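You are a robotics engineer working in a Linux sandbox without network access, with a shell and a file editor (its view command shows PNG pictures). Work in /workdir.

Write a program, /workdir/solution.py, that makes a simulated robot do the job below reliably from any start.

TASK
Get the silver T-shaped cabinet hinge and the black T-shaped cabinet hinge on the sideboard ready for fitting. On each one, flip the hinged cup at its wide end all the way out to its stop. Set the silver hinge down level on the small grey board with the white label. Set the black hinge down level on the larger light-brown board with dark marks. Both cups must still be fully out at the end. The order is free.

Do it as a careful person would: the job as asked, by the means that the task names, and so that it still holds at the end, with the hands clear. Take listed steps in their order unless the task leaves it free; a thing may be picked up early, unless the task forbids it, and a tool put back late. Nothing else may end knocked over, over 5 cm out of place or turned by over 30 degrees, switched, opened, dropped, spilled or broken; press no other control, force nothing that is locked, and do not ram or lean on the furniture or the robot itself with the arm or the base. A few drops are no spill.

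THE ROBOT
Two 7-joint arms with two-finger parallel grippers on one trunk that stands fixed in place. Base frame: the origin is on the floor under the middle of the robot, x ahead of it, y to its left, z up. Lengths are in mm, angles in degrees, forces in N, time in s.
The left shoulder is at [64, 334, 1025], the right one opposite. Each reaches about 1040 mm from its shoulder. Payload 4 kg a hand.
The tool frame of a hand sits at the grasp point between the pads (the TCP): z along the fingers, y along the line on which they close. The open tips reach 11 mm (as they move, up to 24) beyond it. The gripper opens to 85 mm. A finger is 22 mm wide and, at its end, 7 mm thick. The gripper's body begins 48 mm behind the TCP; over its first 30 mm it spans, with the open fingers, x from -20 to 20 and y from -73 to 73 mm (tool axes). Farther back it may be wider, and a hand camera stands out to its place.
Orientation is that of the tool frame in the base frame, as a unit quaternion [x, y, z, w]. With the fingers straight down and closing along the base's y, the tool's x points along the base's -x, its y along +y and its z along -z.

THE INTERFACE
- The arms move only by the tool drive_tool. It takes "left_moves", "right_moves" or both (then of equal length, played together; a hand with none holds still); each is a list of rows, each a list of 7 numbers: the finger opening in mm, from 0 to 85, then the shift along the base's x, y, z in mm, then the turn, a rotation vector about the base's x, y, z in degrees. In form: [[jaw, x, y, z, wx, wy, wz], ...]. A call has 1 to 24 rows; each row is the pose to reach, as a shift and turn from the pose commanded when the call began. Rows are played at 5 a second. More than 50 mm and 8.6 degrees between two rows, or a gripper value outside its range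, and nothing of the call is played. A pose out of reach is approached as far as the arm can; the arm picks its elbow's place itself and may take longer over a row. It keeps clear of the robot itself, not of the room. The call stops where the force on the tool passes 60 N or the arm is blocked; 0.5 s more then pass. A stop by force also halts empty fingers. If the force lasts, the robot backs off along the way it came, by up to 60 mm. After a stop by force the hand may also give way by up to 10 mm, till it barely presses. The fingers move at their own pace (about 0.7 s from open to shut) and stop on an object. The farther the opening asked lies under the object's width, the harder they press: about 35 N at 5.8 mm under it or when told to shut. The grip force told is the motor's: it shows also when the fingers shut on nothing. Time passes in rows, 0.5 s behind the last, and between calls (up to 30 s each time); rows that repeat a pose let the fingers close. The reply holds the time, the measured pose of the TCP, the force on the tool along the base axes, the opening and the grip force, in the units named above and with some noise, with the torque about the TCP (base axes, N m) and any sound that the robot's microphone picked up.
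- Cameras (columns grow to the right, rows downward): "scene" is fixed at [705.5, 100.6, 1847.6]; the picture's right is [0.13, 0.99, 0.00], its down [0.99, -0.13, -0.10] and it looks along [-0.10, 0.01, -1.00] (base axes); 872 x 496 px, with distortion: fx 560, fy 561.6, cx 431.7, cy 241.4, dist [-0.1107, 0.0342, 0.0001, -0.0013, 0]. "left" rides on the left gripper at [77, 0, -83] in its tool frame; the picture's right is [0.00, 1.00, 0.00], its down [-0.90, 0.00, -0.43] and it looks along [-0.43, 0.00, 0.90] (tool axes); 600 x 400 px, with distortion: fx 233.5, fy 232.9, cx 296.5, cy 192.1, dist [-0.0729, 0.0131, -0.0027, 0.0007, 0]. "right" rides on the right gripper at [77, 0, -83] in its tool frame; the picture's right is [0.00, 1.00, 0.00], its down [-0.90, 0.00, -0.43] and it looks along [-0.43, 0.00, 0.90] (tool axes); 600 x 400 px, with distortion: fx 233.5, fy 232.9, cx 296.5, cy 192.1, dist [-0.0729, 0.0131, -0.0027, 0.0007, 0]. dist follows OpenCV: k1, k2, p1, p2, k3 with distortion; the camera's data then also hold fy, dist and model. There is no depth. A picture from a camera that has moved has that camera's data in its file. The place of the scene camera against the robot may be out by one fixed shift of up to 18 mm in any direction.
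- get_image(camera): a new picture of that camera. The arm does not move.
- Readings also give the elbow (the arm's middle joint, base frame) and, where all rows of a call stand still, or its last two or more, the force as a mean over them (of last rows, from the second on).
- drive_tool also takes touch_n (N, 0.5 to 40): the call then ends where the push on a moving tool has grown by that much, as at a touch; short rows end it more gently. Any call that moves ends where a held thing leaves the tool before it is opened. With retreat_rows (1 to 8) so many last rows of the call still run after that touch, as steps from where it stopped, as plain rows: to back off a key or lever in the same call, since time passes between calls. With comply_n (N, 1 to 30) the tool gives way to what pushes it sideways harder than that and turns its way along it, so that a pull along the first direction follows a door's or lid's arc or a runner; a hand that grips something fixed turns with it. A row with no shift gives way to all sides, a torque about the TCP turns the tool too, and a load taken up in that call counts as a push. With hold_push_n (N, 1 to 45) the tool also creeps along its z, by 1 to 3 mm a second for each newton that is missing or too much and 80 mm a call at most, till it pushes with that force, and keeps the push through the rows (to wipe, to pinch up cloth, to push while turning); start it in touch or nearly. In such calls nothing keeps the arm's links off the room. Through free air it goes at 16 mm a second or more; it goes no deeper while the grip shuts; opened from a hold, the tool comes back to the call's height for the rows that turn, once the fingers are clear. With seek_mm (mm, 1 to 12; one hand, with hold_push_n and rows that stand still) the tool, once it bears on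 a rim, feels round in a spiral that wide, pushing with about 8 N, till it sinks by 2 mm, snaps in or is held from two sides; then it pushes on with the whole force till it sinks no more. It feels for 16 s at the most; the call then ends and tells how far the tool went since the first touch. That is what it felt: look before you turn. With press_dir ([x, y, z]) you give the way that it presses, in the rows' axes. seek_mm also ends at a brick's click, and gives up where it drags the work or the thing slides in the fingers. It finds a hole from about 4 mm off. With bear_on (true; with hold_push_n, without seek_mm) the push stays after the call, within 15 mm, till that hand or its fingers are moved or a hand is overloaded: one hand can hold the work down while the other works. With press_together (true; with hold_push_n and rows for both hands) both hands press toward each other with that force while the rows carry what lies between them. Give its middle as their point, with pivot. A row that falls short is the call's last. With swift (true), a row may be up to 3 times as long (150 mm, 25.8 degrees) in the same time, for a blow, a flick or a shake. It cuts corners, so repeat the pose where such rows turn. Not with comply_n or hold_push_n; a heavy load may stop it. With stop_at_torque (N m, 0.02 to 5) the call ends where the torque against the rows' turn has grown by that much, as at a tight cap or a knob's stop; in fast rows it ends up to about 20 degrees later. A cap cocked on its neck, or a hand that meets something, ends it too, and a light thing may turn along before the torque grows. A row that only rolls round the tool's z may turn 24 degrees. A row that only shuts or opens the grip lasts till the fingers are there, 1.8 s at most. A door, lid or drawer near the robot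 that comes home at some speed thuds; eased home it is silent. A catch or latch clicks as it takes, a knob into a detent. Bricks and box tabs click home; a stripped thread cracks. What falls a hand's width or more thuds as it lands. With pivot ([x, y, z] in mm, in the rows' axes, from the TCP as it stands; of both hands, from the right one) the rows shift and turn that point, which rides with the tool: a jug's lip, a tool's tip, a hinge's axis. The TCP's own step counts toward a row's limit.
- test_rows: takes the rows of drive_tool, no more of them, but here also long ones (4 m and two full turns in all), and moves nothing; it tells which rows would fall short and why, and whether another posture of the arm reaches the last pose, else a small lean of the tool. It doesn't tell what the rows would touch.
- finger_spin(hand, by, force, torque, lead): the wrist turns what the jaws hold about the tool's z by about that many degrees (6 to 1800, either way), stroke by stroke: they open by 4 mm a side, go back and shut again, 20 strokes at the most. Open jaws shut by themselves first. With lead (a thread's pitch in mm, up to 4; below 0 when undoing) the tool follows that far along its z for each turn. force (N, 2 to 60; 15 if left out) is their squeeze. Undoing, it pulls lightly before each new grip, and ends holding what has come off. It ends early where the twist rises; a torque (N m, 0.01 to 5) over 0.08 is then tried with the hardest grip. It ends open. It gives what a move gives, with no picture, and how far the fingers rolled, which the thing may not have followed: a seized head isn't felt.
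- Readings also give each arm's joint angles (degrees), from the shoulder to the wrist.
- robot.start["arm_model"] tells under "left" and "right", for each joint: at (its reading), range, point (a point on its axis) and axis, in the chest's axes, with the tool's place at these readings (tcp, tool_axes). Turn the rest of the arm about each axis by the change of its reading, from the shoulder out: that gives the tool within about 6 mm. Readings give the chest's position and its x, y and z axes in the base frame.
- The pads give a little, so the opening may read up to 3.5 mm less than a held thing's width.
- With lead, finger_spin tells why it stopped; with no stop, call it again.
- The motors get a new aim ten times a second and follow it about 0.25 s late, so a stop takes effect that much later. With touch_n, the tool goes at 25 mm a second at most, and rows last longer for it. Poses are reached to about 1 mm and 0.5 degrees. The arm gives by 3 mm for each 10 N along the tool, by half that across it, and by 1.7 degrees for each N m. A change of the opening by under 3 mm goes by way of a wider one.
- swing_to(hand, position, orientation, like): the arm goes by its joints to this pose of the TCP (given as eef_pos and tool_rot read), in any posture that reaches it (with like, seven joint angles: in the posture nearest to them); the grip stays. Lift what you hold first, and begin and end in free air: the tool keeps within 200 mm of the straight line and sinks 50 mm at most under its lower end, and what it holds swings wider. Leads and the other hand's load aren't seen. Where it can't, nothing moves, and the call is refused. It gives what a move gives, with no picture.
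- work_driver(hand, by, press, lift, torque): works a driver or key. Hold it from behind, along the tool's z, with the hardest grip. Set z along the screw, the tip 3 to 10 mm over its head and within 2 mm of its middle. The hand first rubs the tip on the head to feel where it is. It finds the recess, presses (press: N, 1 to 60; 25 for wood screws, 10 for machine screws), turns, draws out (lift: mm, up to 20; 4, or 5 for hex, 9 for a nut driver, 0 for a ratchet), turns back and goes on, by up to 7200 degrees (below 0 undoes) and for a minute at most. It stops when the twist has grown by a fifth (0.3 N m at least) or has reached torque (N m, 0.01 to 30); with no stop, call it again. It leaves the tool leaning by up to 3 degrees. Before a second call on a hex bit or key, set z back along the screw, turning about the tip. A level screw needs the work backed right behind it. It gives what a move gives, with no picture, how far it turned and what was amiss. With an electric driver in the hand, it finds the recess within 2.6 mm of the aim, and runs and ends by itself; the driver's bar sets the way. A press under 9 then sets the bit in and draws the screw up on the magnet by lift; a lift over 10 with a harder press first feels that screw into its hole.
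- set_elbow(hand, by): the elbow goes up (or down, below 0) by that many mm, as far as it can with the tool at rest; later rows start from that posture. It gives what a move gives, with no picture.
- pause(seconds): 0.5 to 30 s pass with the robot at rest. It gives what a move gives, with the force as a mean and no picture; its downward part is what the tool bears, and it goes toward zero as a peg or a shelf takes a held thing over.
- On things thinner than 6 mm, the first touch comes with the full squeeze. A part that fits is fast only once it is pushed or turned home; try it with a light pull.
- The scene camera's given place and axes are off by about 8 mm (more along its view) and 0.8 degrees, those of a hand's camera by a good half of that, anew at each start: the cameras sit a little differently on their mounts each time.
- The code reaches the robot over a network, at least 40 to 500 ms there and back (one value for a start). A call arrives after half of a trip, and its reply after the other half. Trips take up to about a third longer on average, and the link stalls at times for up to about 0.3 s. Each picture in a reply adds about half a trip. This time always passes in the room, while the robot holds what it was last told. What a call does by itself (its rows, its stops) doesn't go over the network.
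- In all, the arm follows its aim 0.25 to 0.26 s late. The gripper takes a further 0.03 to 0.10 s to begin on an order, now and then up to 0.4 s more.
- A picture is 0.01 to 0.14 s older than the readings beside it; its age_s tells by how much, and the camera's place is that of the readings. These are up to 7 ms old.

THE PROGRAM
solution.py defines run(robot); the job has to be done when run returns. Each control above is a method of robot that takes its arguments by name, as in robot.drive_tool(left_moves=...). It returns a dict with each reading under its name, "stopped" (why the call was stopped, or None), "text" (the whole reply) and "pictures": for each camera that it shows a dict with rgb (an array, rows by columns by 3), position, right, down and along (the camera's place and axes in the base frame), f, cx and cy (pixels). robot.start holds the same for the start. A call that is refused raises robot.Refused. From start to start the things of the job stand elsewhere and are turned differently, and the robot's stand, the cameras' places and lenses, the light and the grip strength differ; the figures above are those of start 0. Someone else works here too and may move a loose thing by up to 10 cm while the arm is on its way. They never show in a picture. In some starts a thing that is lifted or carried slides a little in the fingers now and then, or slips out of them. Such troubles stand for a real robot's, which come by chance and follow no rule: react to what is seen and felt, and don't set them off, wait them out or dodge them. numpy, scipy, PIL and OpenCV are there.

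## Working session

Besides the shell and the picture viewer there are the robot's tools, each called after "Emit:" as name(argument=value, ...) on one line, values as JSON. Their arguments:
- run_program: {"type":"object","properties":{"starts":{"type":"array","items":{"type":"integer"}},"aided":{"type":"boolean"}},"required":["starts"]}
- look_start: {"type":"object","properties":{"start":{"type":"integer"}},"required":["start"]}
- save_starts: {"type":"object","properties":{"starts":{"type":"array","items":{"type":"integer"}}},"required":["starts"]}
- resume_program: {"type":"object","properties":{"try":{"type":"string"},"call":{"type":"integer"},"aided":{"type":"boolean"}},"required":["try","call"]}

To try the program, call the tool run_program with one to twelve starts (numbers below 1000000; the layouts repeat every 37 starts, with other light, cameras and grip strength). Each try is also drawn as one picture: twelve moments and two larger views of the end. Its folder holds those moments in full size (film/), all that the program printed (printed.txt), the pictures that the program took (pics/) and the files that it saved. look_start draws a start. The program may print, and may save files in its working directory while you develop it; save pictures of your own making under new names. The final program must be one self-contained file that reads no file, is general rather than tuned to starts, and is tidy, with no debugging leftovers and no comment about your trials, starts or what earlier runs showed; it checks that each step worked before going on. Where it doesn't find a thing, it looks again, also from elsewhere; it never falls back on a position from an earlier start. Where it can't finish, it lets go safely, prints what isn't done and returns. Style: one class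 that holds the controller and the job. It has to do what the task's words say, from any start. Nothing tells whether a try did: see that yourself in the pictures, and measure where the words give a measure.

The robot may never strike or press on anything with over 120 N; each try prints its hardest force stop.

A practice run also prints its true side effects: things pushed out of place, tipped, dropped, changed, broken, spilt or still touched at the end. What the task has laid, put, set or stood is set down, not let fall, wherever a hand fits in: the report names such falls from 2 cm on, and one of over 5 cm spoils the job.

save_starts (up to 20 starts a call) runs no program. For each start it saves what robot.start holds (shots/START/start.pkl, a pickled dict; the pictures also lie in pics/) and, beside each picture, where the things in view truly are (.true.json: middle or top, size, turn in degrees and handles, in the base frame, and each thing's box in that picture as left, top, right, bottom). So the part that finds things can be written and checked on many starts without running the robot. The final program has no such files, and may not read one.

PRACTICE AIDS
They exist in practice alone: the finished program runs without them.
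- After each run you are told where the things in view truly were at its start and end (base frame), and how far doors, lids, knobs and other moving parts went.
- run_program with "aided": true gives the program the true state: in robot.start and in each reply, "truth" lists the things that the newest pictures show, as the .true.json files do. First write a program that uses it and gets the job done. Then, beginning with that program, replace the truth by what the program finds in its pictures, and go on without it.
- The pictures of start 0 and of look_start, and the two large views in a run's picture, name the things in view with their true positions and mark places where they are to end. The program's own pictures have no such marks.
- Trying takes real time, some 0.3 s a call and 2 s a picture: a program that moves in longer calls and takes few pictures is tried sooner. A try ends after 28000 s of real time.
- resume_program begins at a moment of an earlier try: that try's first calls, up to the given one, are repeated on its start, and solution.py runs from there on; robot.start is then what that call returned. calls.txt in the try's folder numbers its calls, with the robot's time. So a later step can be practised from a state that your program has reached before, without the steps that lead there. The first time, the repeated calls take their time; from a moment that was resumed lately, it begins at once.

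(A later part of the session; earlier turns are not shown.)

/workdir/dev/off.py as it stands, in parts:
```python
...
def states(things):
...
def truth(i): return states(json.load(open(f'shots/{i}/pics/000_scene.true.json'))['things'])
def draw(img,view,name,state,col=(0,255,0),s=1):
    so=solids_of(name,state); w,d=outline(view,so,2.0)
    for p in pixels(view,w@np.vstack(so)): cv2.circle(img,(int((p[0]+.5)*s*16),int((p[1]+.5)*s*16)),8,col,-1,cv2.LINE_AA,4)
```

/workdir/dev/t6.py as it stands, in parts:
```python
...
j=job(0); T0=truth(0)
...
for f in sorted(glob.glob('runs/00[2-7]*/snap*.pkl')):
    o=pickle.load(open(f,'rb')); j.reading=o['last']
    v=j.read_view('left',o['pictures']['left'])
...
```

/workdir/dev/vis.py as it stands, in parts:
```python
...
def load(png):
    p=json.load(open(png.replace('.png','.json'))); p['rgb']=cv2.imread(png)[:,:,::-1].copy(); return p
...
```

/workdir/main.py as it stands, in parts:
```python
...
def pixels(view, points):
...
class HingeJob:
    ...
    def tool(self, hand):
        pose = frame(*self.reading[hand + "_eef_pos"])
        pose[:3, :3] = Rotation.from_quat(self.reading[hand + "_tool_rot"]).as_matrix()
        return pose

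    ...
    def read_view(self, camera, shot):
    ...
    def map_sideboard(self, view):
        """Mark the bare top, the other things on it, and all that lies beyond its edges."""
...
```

View /workdir/tmp/a.png

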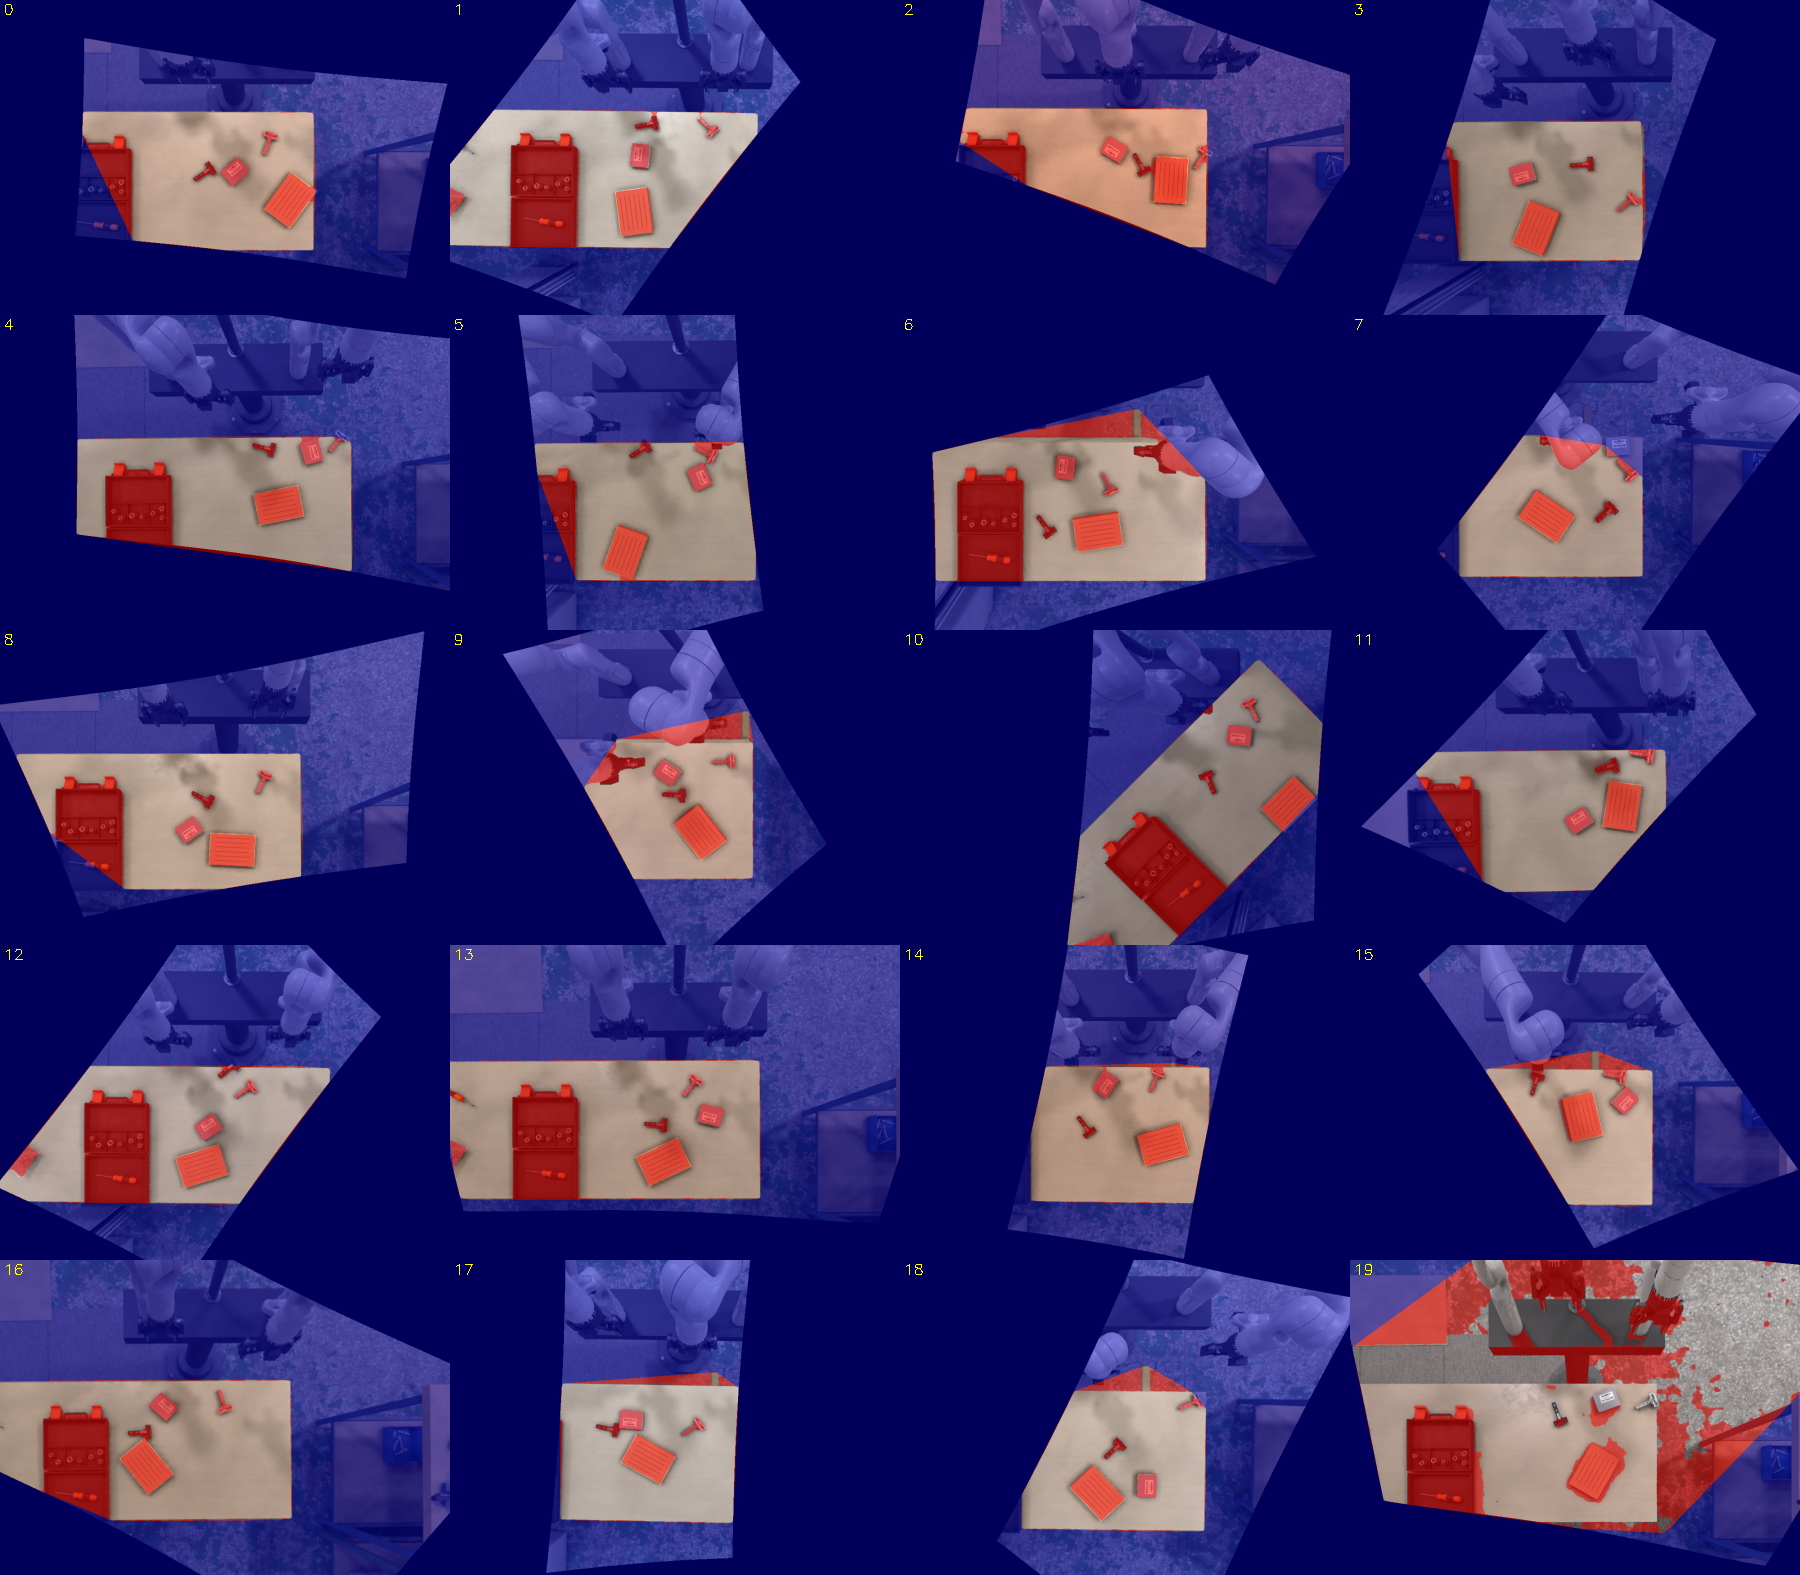

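```bash
cd /workdir && python3 - <<'EOF'
s=open('dev/t6.py').read()
s=s.replace("j.reading=o['last']","j.reading=o.get('last') or fake(o)")
s=s.replace("ims=[]","""ims=[]
def fake(o):
    def cam(p):
        C=np.eye(4); C[:3,:3]=np.array([p['right'],p['down'],p['along']]).T; C[:3,3]=p['position']; return C
    j.reading=j.robot.start
    T=cam(o['pictures']['left'])@np.linalg.inv(cam(j.robot.start['pictures']['left']))@j.tool('left')
    return {'left_eef_pos':T[:3,3],'left_tool_rot':Rotation.from_matrix(T[:3,:3]).as_quat(),'left_finger_gap':85}
""",1)
open('dev/t6.py','w').write(s)
EOF
python3 -m dev.t6
```

```text
runs/002_start0/snap00_left.pkl [ 516.18  207.19 1046.58]
    silver hinge 0.88 0.95 1.00 -0.0 [ 0.   -0.33  2.    0.  ] [ -0.11  -0.09   0.22 -13.32] [  0.78  -0.38  -2.7    0.27 -13.37] 0.3 0.3
runs/002_start0/snap01_left.pkl [534.68 200.46 971.76]
    silver hinge 0.87 0.94 1.00 -0.0 [ 0.   -0.33  2.    0.  ] [ -0.04  -0.1    0.09 -12.68] [ 1.06 -0.43 -2.35  0.4  -9.55] 0.4 0.5
runs/002_start0/snap02_left.pkl [573.68 187.45 971.86]
    silver hinge 0.95 0.76 1.00 -0.0 [ 0.   -0.33  2.    0.  ] [-0.25  0.4   0.53 -9.31] [ 0.09  0.23 -1.13  0.52 -5.18] 0.4 0.3
runs/002_start0/snap03_left.pkl [516.39 205.91 972.25]
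    silver hinge 0.82 0.58 0.95 -0.0 [ 0.   -0.33  2.    0.  ] [-0.56 -0.45  1.23 -7.86] [-0.23 -1.09 -2.82  0.15 -0.95] 0.5 0.4
runs/002_start0/snap04_left.pkl [516.35 205.59 967.38]
    grey board 0.55 1.00 0.46 0.0 [ 0. -2.  2.  0.] [-0.3  -2.46 -0.1   0.  ] [-0.64 -2.12  0.44  0.    0.  ] 0.1 0.1
    silver hinge 0.75 0.80 0.83 -0.0 [ 0. -2.  2.  0.] [-0.64 -2.03  0.56 -5.87] [-0.5  -1.71 -0.07  0.96 -6.3 ] 0.4 0.3
runs/002_start0/snap05_left.pkl [515.85 206.21 966.69]
    silver hinge 0.63 0.65 1.00 -0.0 [ 0. -2.  2.  0.] [-1.7  -2.08 -1.83 -7.03] [ 0.24 -0.02 -2.07 -0.17 -1.48] 0.3 0.2
runs/002_start0/snap06_left.pkl [516.34 206.73 971.59]
    silver hinge 0.71 0.74 0.90 -0.0 [ 0.   -0.33  2.    0.  ] [-0.52 -1.54 -0.44 -3.87] [ 1.37 -0.17 -4.25  0.22 -6.1 ] 0.5 0.5
runs/002_start0/snap07_left.pkl [516.32 208.02 972.37]
    silver hinge 0.71 0.98 0.77 -0.0 [0.   1.33 2.   0.  ] [ -0.26  -0.21  -0.17 -10.11] [ -0.47  -0.13   0.76  -0.14 -12.65] 0.4 0.4
runs/002_start0/snap08_left.pkl [517.28 208.01 971.52]
    silver hinge 0.69 0.81 1.00 -0.0 [0.   1.33 2.   0.  ] [0.21 0.32 0.71 2.06] [ 2.67 -0.57 -2.82  0.4   1.95] 0.5 0.3
runs/005_start0/snap00_left.pkl [ 461.94  103.26 1133.15]
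    grey board 0.94 1.00 0.86 0.0 [0.4  0.52 2.   0.  ] [ 0.59  0.59 -0.22  0.  ] [ 0.95  0.49 -0.43 -0.31  0.  ] 0.1 0.1
    brown board 0.68 1.00 0.71 0.0 [-1.67 -2.    2.    0.  ] [-1.23 -0.97  0.44  0.  ] [ 0.63 -0.08 -1.81  0.61  0.  ] 0.1 0.1
    silver hinge 0.89 0.82 1.00 -0.0 [1.67 1.33 2.   0.  ] [  0.74   1.5    0.65 -20.8 ] [  2.16   1.82  -3.86   0.76 -18.49] 0.5 0.5
    black hinge 0.71 0.83 1.00 -0.0 [-2.15  2.7   2.    0.  ] [-1.32  1.8   1.02  3.28] [ 1.95 -1.44 -3.69  0.56  2.34] 0.4 0.3
runs/006_start0/snap00_left.pkl [ 319.8  198.  1224.5]
    silver hinge 0.77 0.89 1.00 -0.0 [-2.87 -1.79  2.    0.  ] [-2.68 -0.53  1.29  5.76] [ 16.13  -0.66 -23.99   0.47 -11.74] 0.4 0.4
runs/006_start0/snap01_left.pkl [ 516.8  208.2 1134.1]
    grey board 0.72 1.00 0.68 0.0 [ 0.33 -1.    2.    0.  ] [ 0.6  -0.46 -0.13  0.  ] [ 1.25 -0.72 -1.14 -0.12  0.  ] 0.1 0.1
    brown board 0.68 1.00 0.68 0.0 [-1.67 -2.    2.    0.  ] [-1.76 -1.63  0.66  0.  ] [ 0.31 -1.31 -1.76  0.75  0.  ] 0.1 0.1
    silver hinge 0.97 0.92 1.00 -0.0 [ 0.   -0.33  2.    0.  ] [-0.24 -0.07  0.32 -8.22] [ 0.23  0.84 -4.22  0.68 -4.07] 0.5 0.5
runs/006_start0/snap02_left.pkl [ 515.7  307.2 1032.6]
    silver hinge 0.78 0.71 1.00 -0.0 [ 0.   -0.33  2.    0.  ] [-0.36 -0.02  0.96 -3.21] [-0.54 -1.13 -2.36  0.57  2.04] 0.5 0.2
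runs/006_start0/snap03_left.pkl [ 545.2  196.4 1016.1]
    silver hinge 0.77 0.82 1.00 100.0 [-3.33  1.33  2.    0.  ] [-2.03  0.18 -0.24  3.17] [-2.96  0.78 -2.95  0.07  0.7 ] 0.4 0.2
runs/007_start0/snap00_left.pkl [ 541.4  198.6 1012.3]
    silver hinge 0.78 0.75 1.00 100.0 [-1.67  1.33  2.    0.  ] [-2.1   0.88 -0.91  6.3 ] [-5.04  2.12 -5.17 -0.55  5.45] 0.4 0.3
runs/007_start0/snap01_left.pkl [ 497.3  214.1 1004. ]
    silver hinge 0.68 0.70 1.00 100.0 [-3.33  1.33  2.    0.  ] [-4.54  1.94  0.19 10.47] [ -8.62   3.38 -12.01  -0.24   9.46] 0.4 0.3
runs/007_start0/snap02_left.pkl [ 535.   201.3 1004.6]
    grey board 0.63 1.00 0.55 0.0 [ 0.   -0.33  2.    0.  ] [ 0.25 -0.56 -0.34  0.  ] [ 0.11 -0.25  0.48 -0.26  0.  ] 0.1 0.1
    silver hinge 0.74 0.90 1.00 100.0 [-1.67  1.33  2.    0.  ] [-2.1   1.36  0.05  6.05] [-4.35  2.03 -7.83 -0.09  5.36] 0.4 0.3
runs/007_start0/snap03_left.pkl [515.7 208.4 993.6]
    silver hinge 0.62 0.60 1.00 100.0 [  3.33  -0.33  -4.   -20.  ] [  4.42  -1.9   -0.75 -13.33] [  7.1    3.97 -11.04  -0.56 -13.28] 0.5 0.4
runs/007_start0/snap04_left.pkl [516.5 207.9 993.9]
    brown board 0.35 1.00 0.39 0.0 [-8.33 -2.    2.    0.  ] [-6.11 -2.13  0.58  0.  ] [-6.12 -2.11  0.    0.54  0.  ] 0.1 0.1
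    silver hinge 0.54 0.49 1.00 100.0 [  6.67   6.33   2.   -20.  ] [ 5.47  7.6   0.1  -7.24] [ 5.83 10.93 -3.88  0.49 -3.73] 0.4 0.3
```

View /workdir/tmp/a.png

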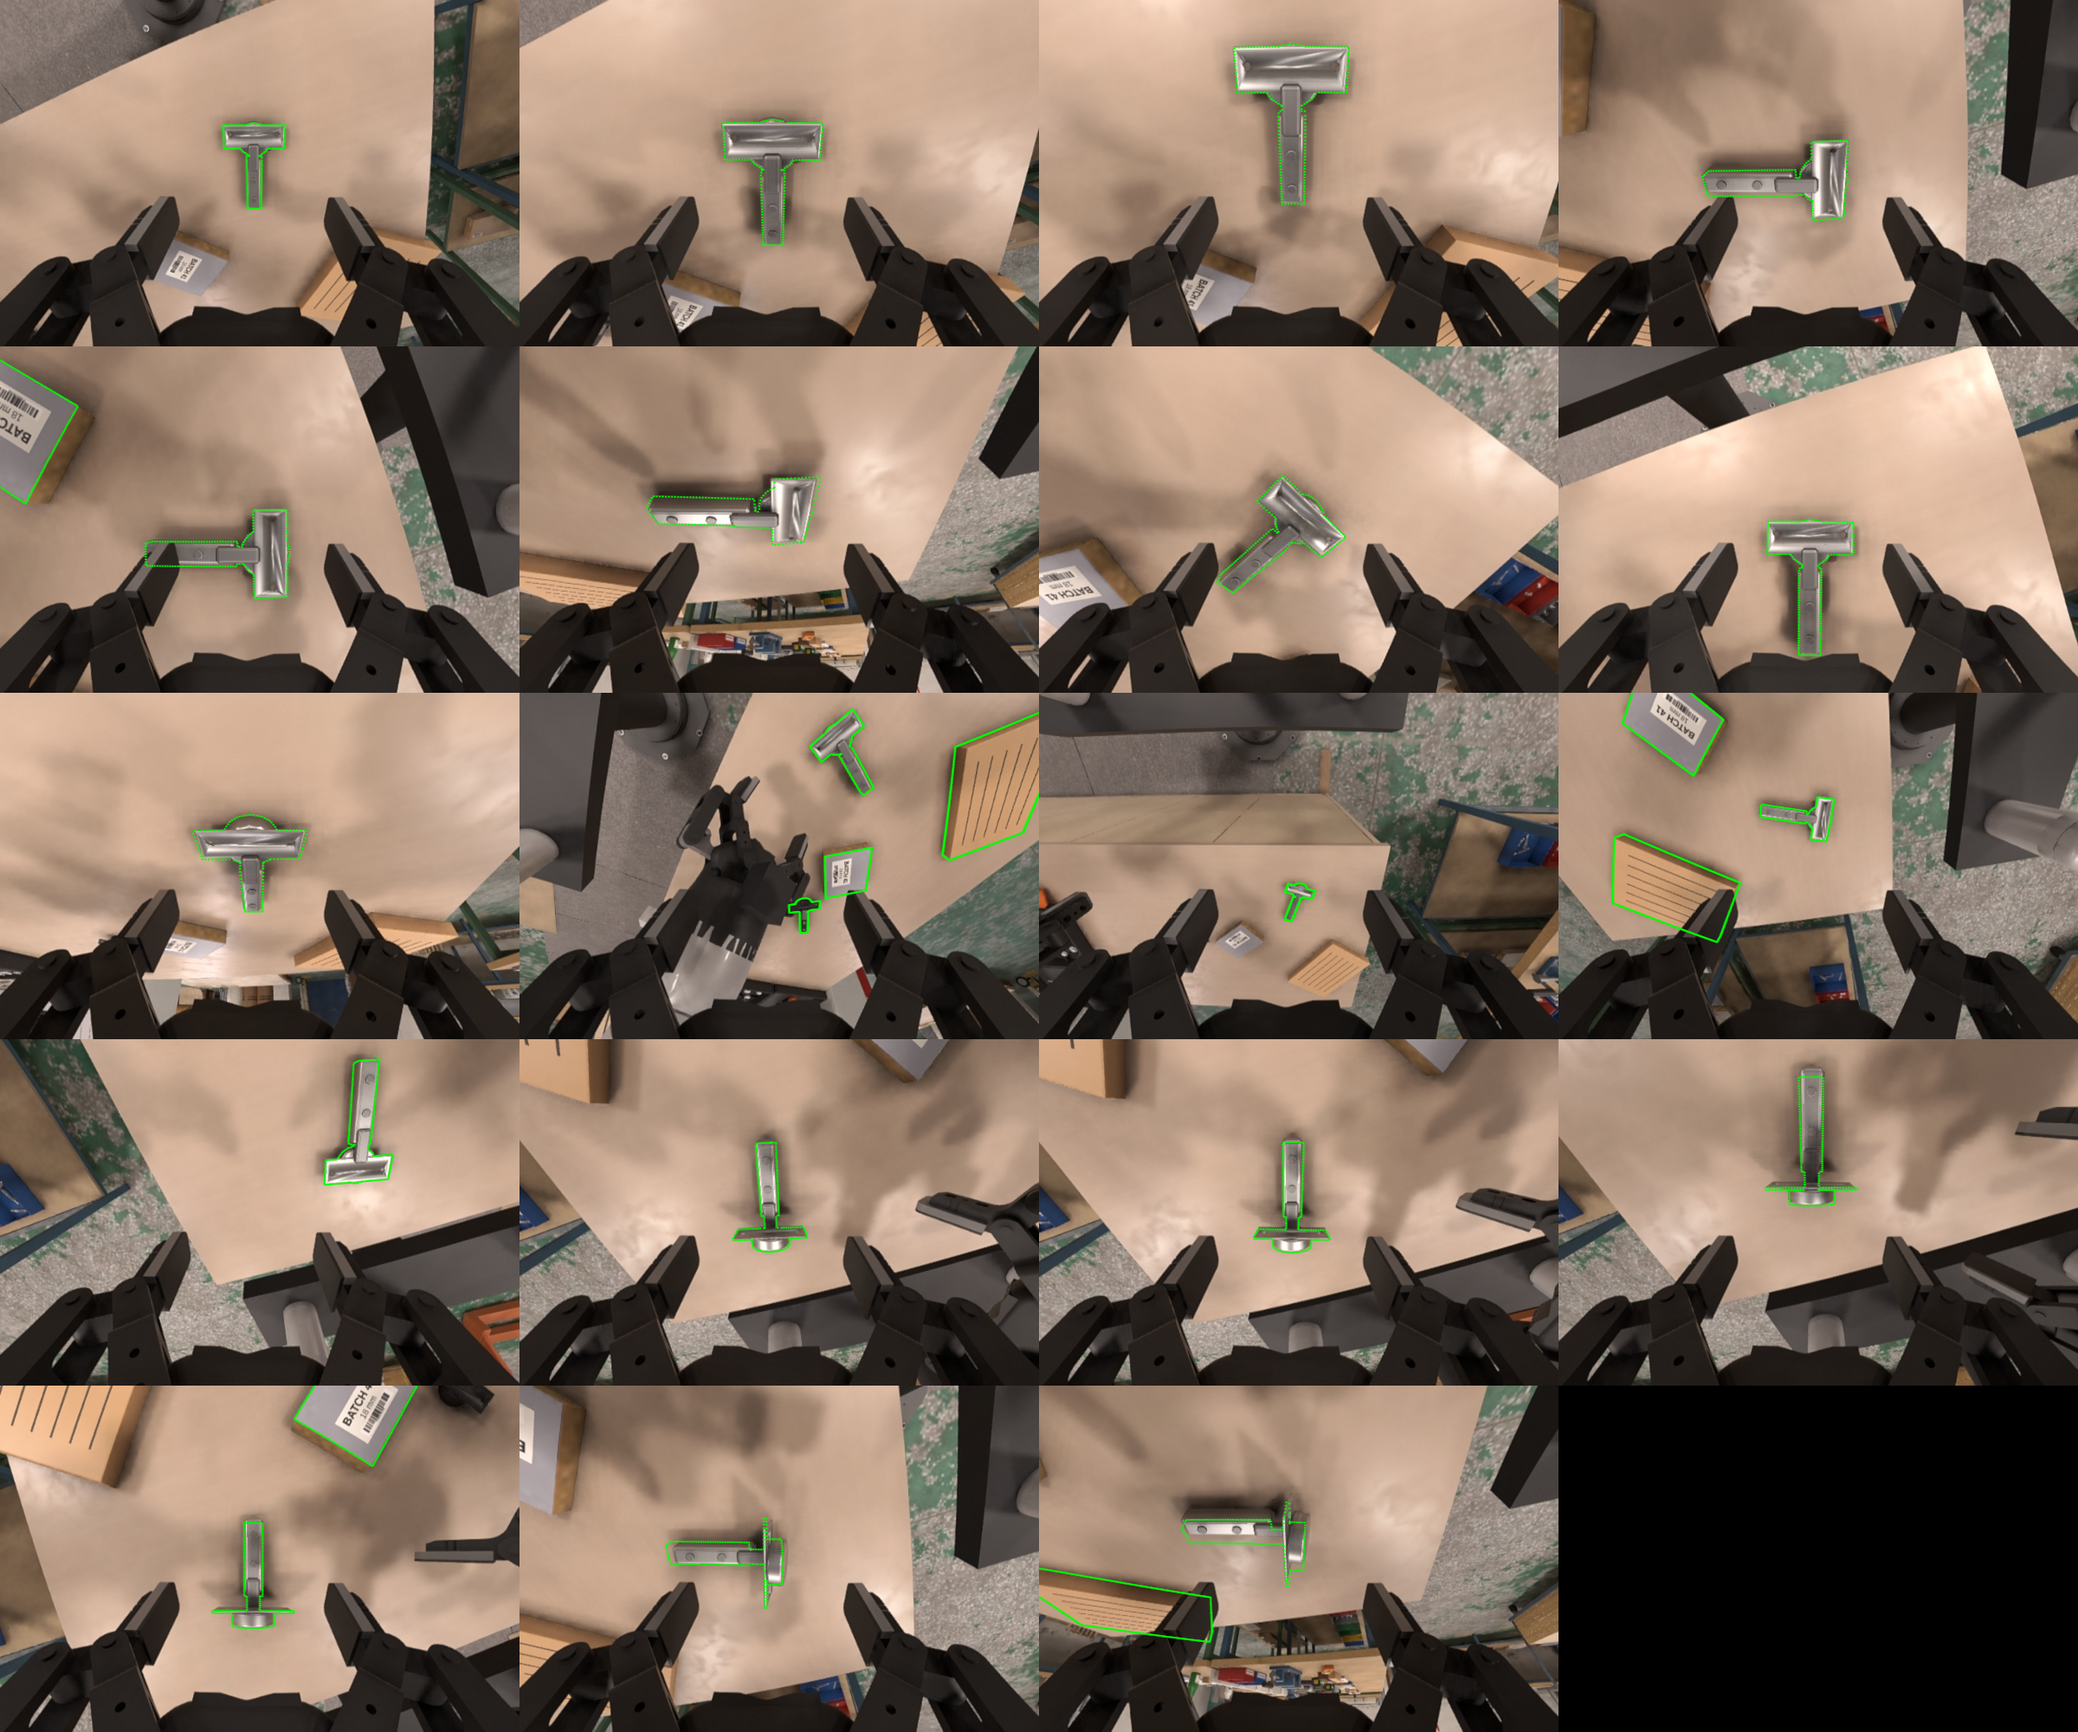

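```bash
cd /workdir && cat > dev/t7.py <<'EOF'
from dev.off import *
import glob
j=job(0); T0=truth(0)
v=j.read_view('scene',j.robot.start['pictures']['scene']); j.map_sideboard(v)
j.read_view('left',j.robot.start['pictures']['left'])
ims=[]
def fake(o):
    def cam(p):
        C=np.eye(4); C[:3,:3]=np.array([p['right'],p['down'],p['along']]).T; C[:3,3]=p['position']; return C
    j.reading=j.robot.start
    T=cam(o['pictures']['left'])@np.linalg.inv(cam(j.robot.start['pictures']['left']))@j.tool('left')
    return {'left_eef_pos':T[:3,3],'left_tool_rot':Rotation.from_matrix(T[:3,:3]).as_quat(),'left_finger_gap':85}
fs=sorted(glob.glob('runs/007*/snap*.pkl'))+sorted(glob.glob('runs/002*/snap0[3458]*.pkl'))
for f in fs:
    o=pickle.load(open(f,'rb')); j.reading=o.get('last') or fake(o)
    v=j.read_view('left',o['pictures']['left'])
    th=o['truth']; t=T0['silver hinge']
    c=[x for x in th if x['name']=='cup hinge' and np.linalg.norm(np.array(x['centre'])-t[:3])<50]
    cu=[x for x in th if x['name']=='cup hinge cup' and np.linalg.norm(np.array(x['pivot'])-t[:3])<50]
    print(c,cu)
    t=states(c+cu)['silver hinge']
    S=4
    img=cv2.resize(o['pictures']['left']['rgb'][...,::-1],None,fx=S,fy=S,interpolation=cv2.INTER_CUBIC)
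    draw(img,v,'silver hinge',t,s=S)
    p=(pixels(v,t[None,:3]+(0,0,12))[0]*S).astype(int)
    img=cv2.copyMakeBorder(img,400,400,400,400,0)[p[1]+50:p[1]+750,p[0]+50:p[0]+750]
    ims.append(img)
while len(ims)%3: ims.append(ims[0]*0)
cv2.imwrite('tmp/a.png',np.vstack([np.hstack(ims[k:k+3]) for k in range(0,len(ims),3)]))
EOF
python3 -m dev.t7
```

```text
[{'name': 'cup hinge', 'centre': [559.0, 192.0, 927.0], 'size': [66.0, 17.0, 15.0], 'yaw': -19.0, 'tilt': 0, 'foot_top_z': [920.0, 935.0]}] [{'name': 'cup hinge cup', 'centre': [513.0, 209.0, 944.0], 'moves': 'turns', 'axis': [0.33, 0.94, 0.0], 'pivot': [518.0, 207.0, 934.0], 'now': 100.0, 'shut_open': [0.0, 100.0]}]
[{'name': 'cup hinge', 'centre': [559.0, 192.0, 927.0], 'size': [66.0, 17.0, 15.0], 'yaw': -19.0, 'tilt': 0, 'foot_top_z': [920.0, 935.0]}] [{'name': 'cup hinge cup', 'centre': [513.0, 209.0, 944.0], 'moves': 'turns', 'axis': [0.33, 0.94, 0.0], 'pivot': [518.0, 207.0, 934.0], 'now': 100.0, 'shut_open': [0.0, 100.0]}]
[{'name': 'cup hinge', 'centre': [559.0, 192.0, 927.0], 'size': [66.0, 17.0, 15.0], 'yaw': -19.0, 'tilt': 0, 'foot_top_z': [920.0, 935.0]}] [{'name': 'cup hinge cup', 'centre': [513.0, 209.0, 944.0], 'moves': 'turns', 'axis': [0.33, 0.94, 0.0], 'pivot': [518.0, 207.0, 934.0], 'now': 100.0, 'shut_open': [0.0, 100.0]}]
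[{'name': 'cup hinge', 'centre': [559.0, 192.0, 927.0], 'size': [66.0, 17.0, 15.0], 'yaw': -19.0, 'tilt': 0, 'foot_top_z': [920.0, 935.0]}] [{'name': 'cup hinge cup', 'centre': [513.0, 209.0, 944.0], 'moves': 'turns', 'axis': [0.33, 0.94, 0.0], 'pivot': [518.0, 207.0, 934.0], 'now': 100.0, 'shut_open': [0.0, 100.0]}]
[{'name': 'cup hinge', 'centre': [559.0, 192.0, 927.0], 'size': [66.0, 17.0, 15.0], 'yaw': -19.0, 'tilt': 0, 'foot_top_z': [920.0, 935.0]}] [{'name': 'cup hinge cup', 'centre': [513.0, 209.0, 944.0], 'moves': 'turns', 'axis': [0.33, 0.94, 0.0], 'pivot': [518.0, 207.0, 934.0], 'now': 100.0, 'shut_open': [0.0, 100.0]}]
[{'name': 'cup hinge', 'centre': [558.0, 193.0, 927.0], 'size': [66.0, 17.0, 15.0], 'yaw': -19.0, 'tilt': 0, 'foot_top_z': [920.0, 935.0]}] [{'name': 'cup hinge cup', 'centre': [508.0, 210.0, 927.0], 'moves': 'turns', 'axis': [0.32, 0.95, 0.0], 'pivot': [516.0, 207.0, 934.0], 'now': -0.0, 'shut_open': [0.0, 100.0]}]
[{'name': 'cup hinge', 'centre': [558.0, 193.0, 927.0], 'size': [66.0, 17.0, 15.0], 'yaw': -19.0, 'tilt': 0, 'foot_top_z': [920.0, 935.0]}] [{'name': 'cup hinge cup', 'centre': [508.0, 210.0, 927.0], 'moves': 'turns', 'axis': [0.32, 0.95, 0.0], 'pivot': [516.0, 207.0, 934.0], 'now': -0.0, 'shut_open': [0.0, 100.0]}]
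[{'name': 'cup hinge', 'centre': [558.0, 193.0, 927.0], 'size': [66.0, 17.0, 15.0], 'yaw': -19.0, 'tilt': 0, 'foot_top_z': [920.0, 935.0]}] [{'name': 'cup hinge cup', 'centre': [508.0, 210.0, 927.0], 'moves': 'turns', 'axis': [0.32, 0.95, 0.0], 'pivot': [516.0, 207.0, 934.0], 'now': -0.0, 'shut_open': [0.0, 100.0]}]
[{'name': 'cup hinge', 'centre': [558.0, 193.0, 927.0], 'size': [66.0, 17.0, 15.0], 'yaw': -19.0, 'tilt': 0, 'foot_top_z': [920.0, 935.0]}] [{'name': 'cup hinge cup', 'centre': [508.0, 210.0, 927.0], 'moves': 'turns', 'axis': [0.32, 0.95, 0.0], 'pivot': [516.0, 207.0, 934.0], 'now': -0.0, 'shut_open': [0.0, 100.0]}]
```

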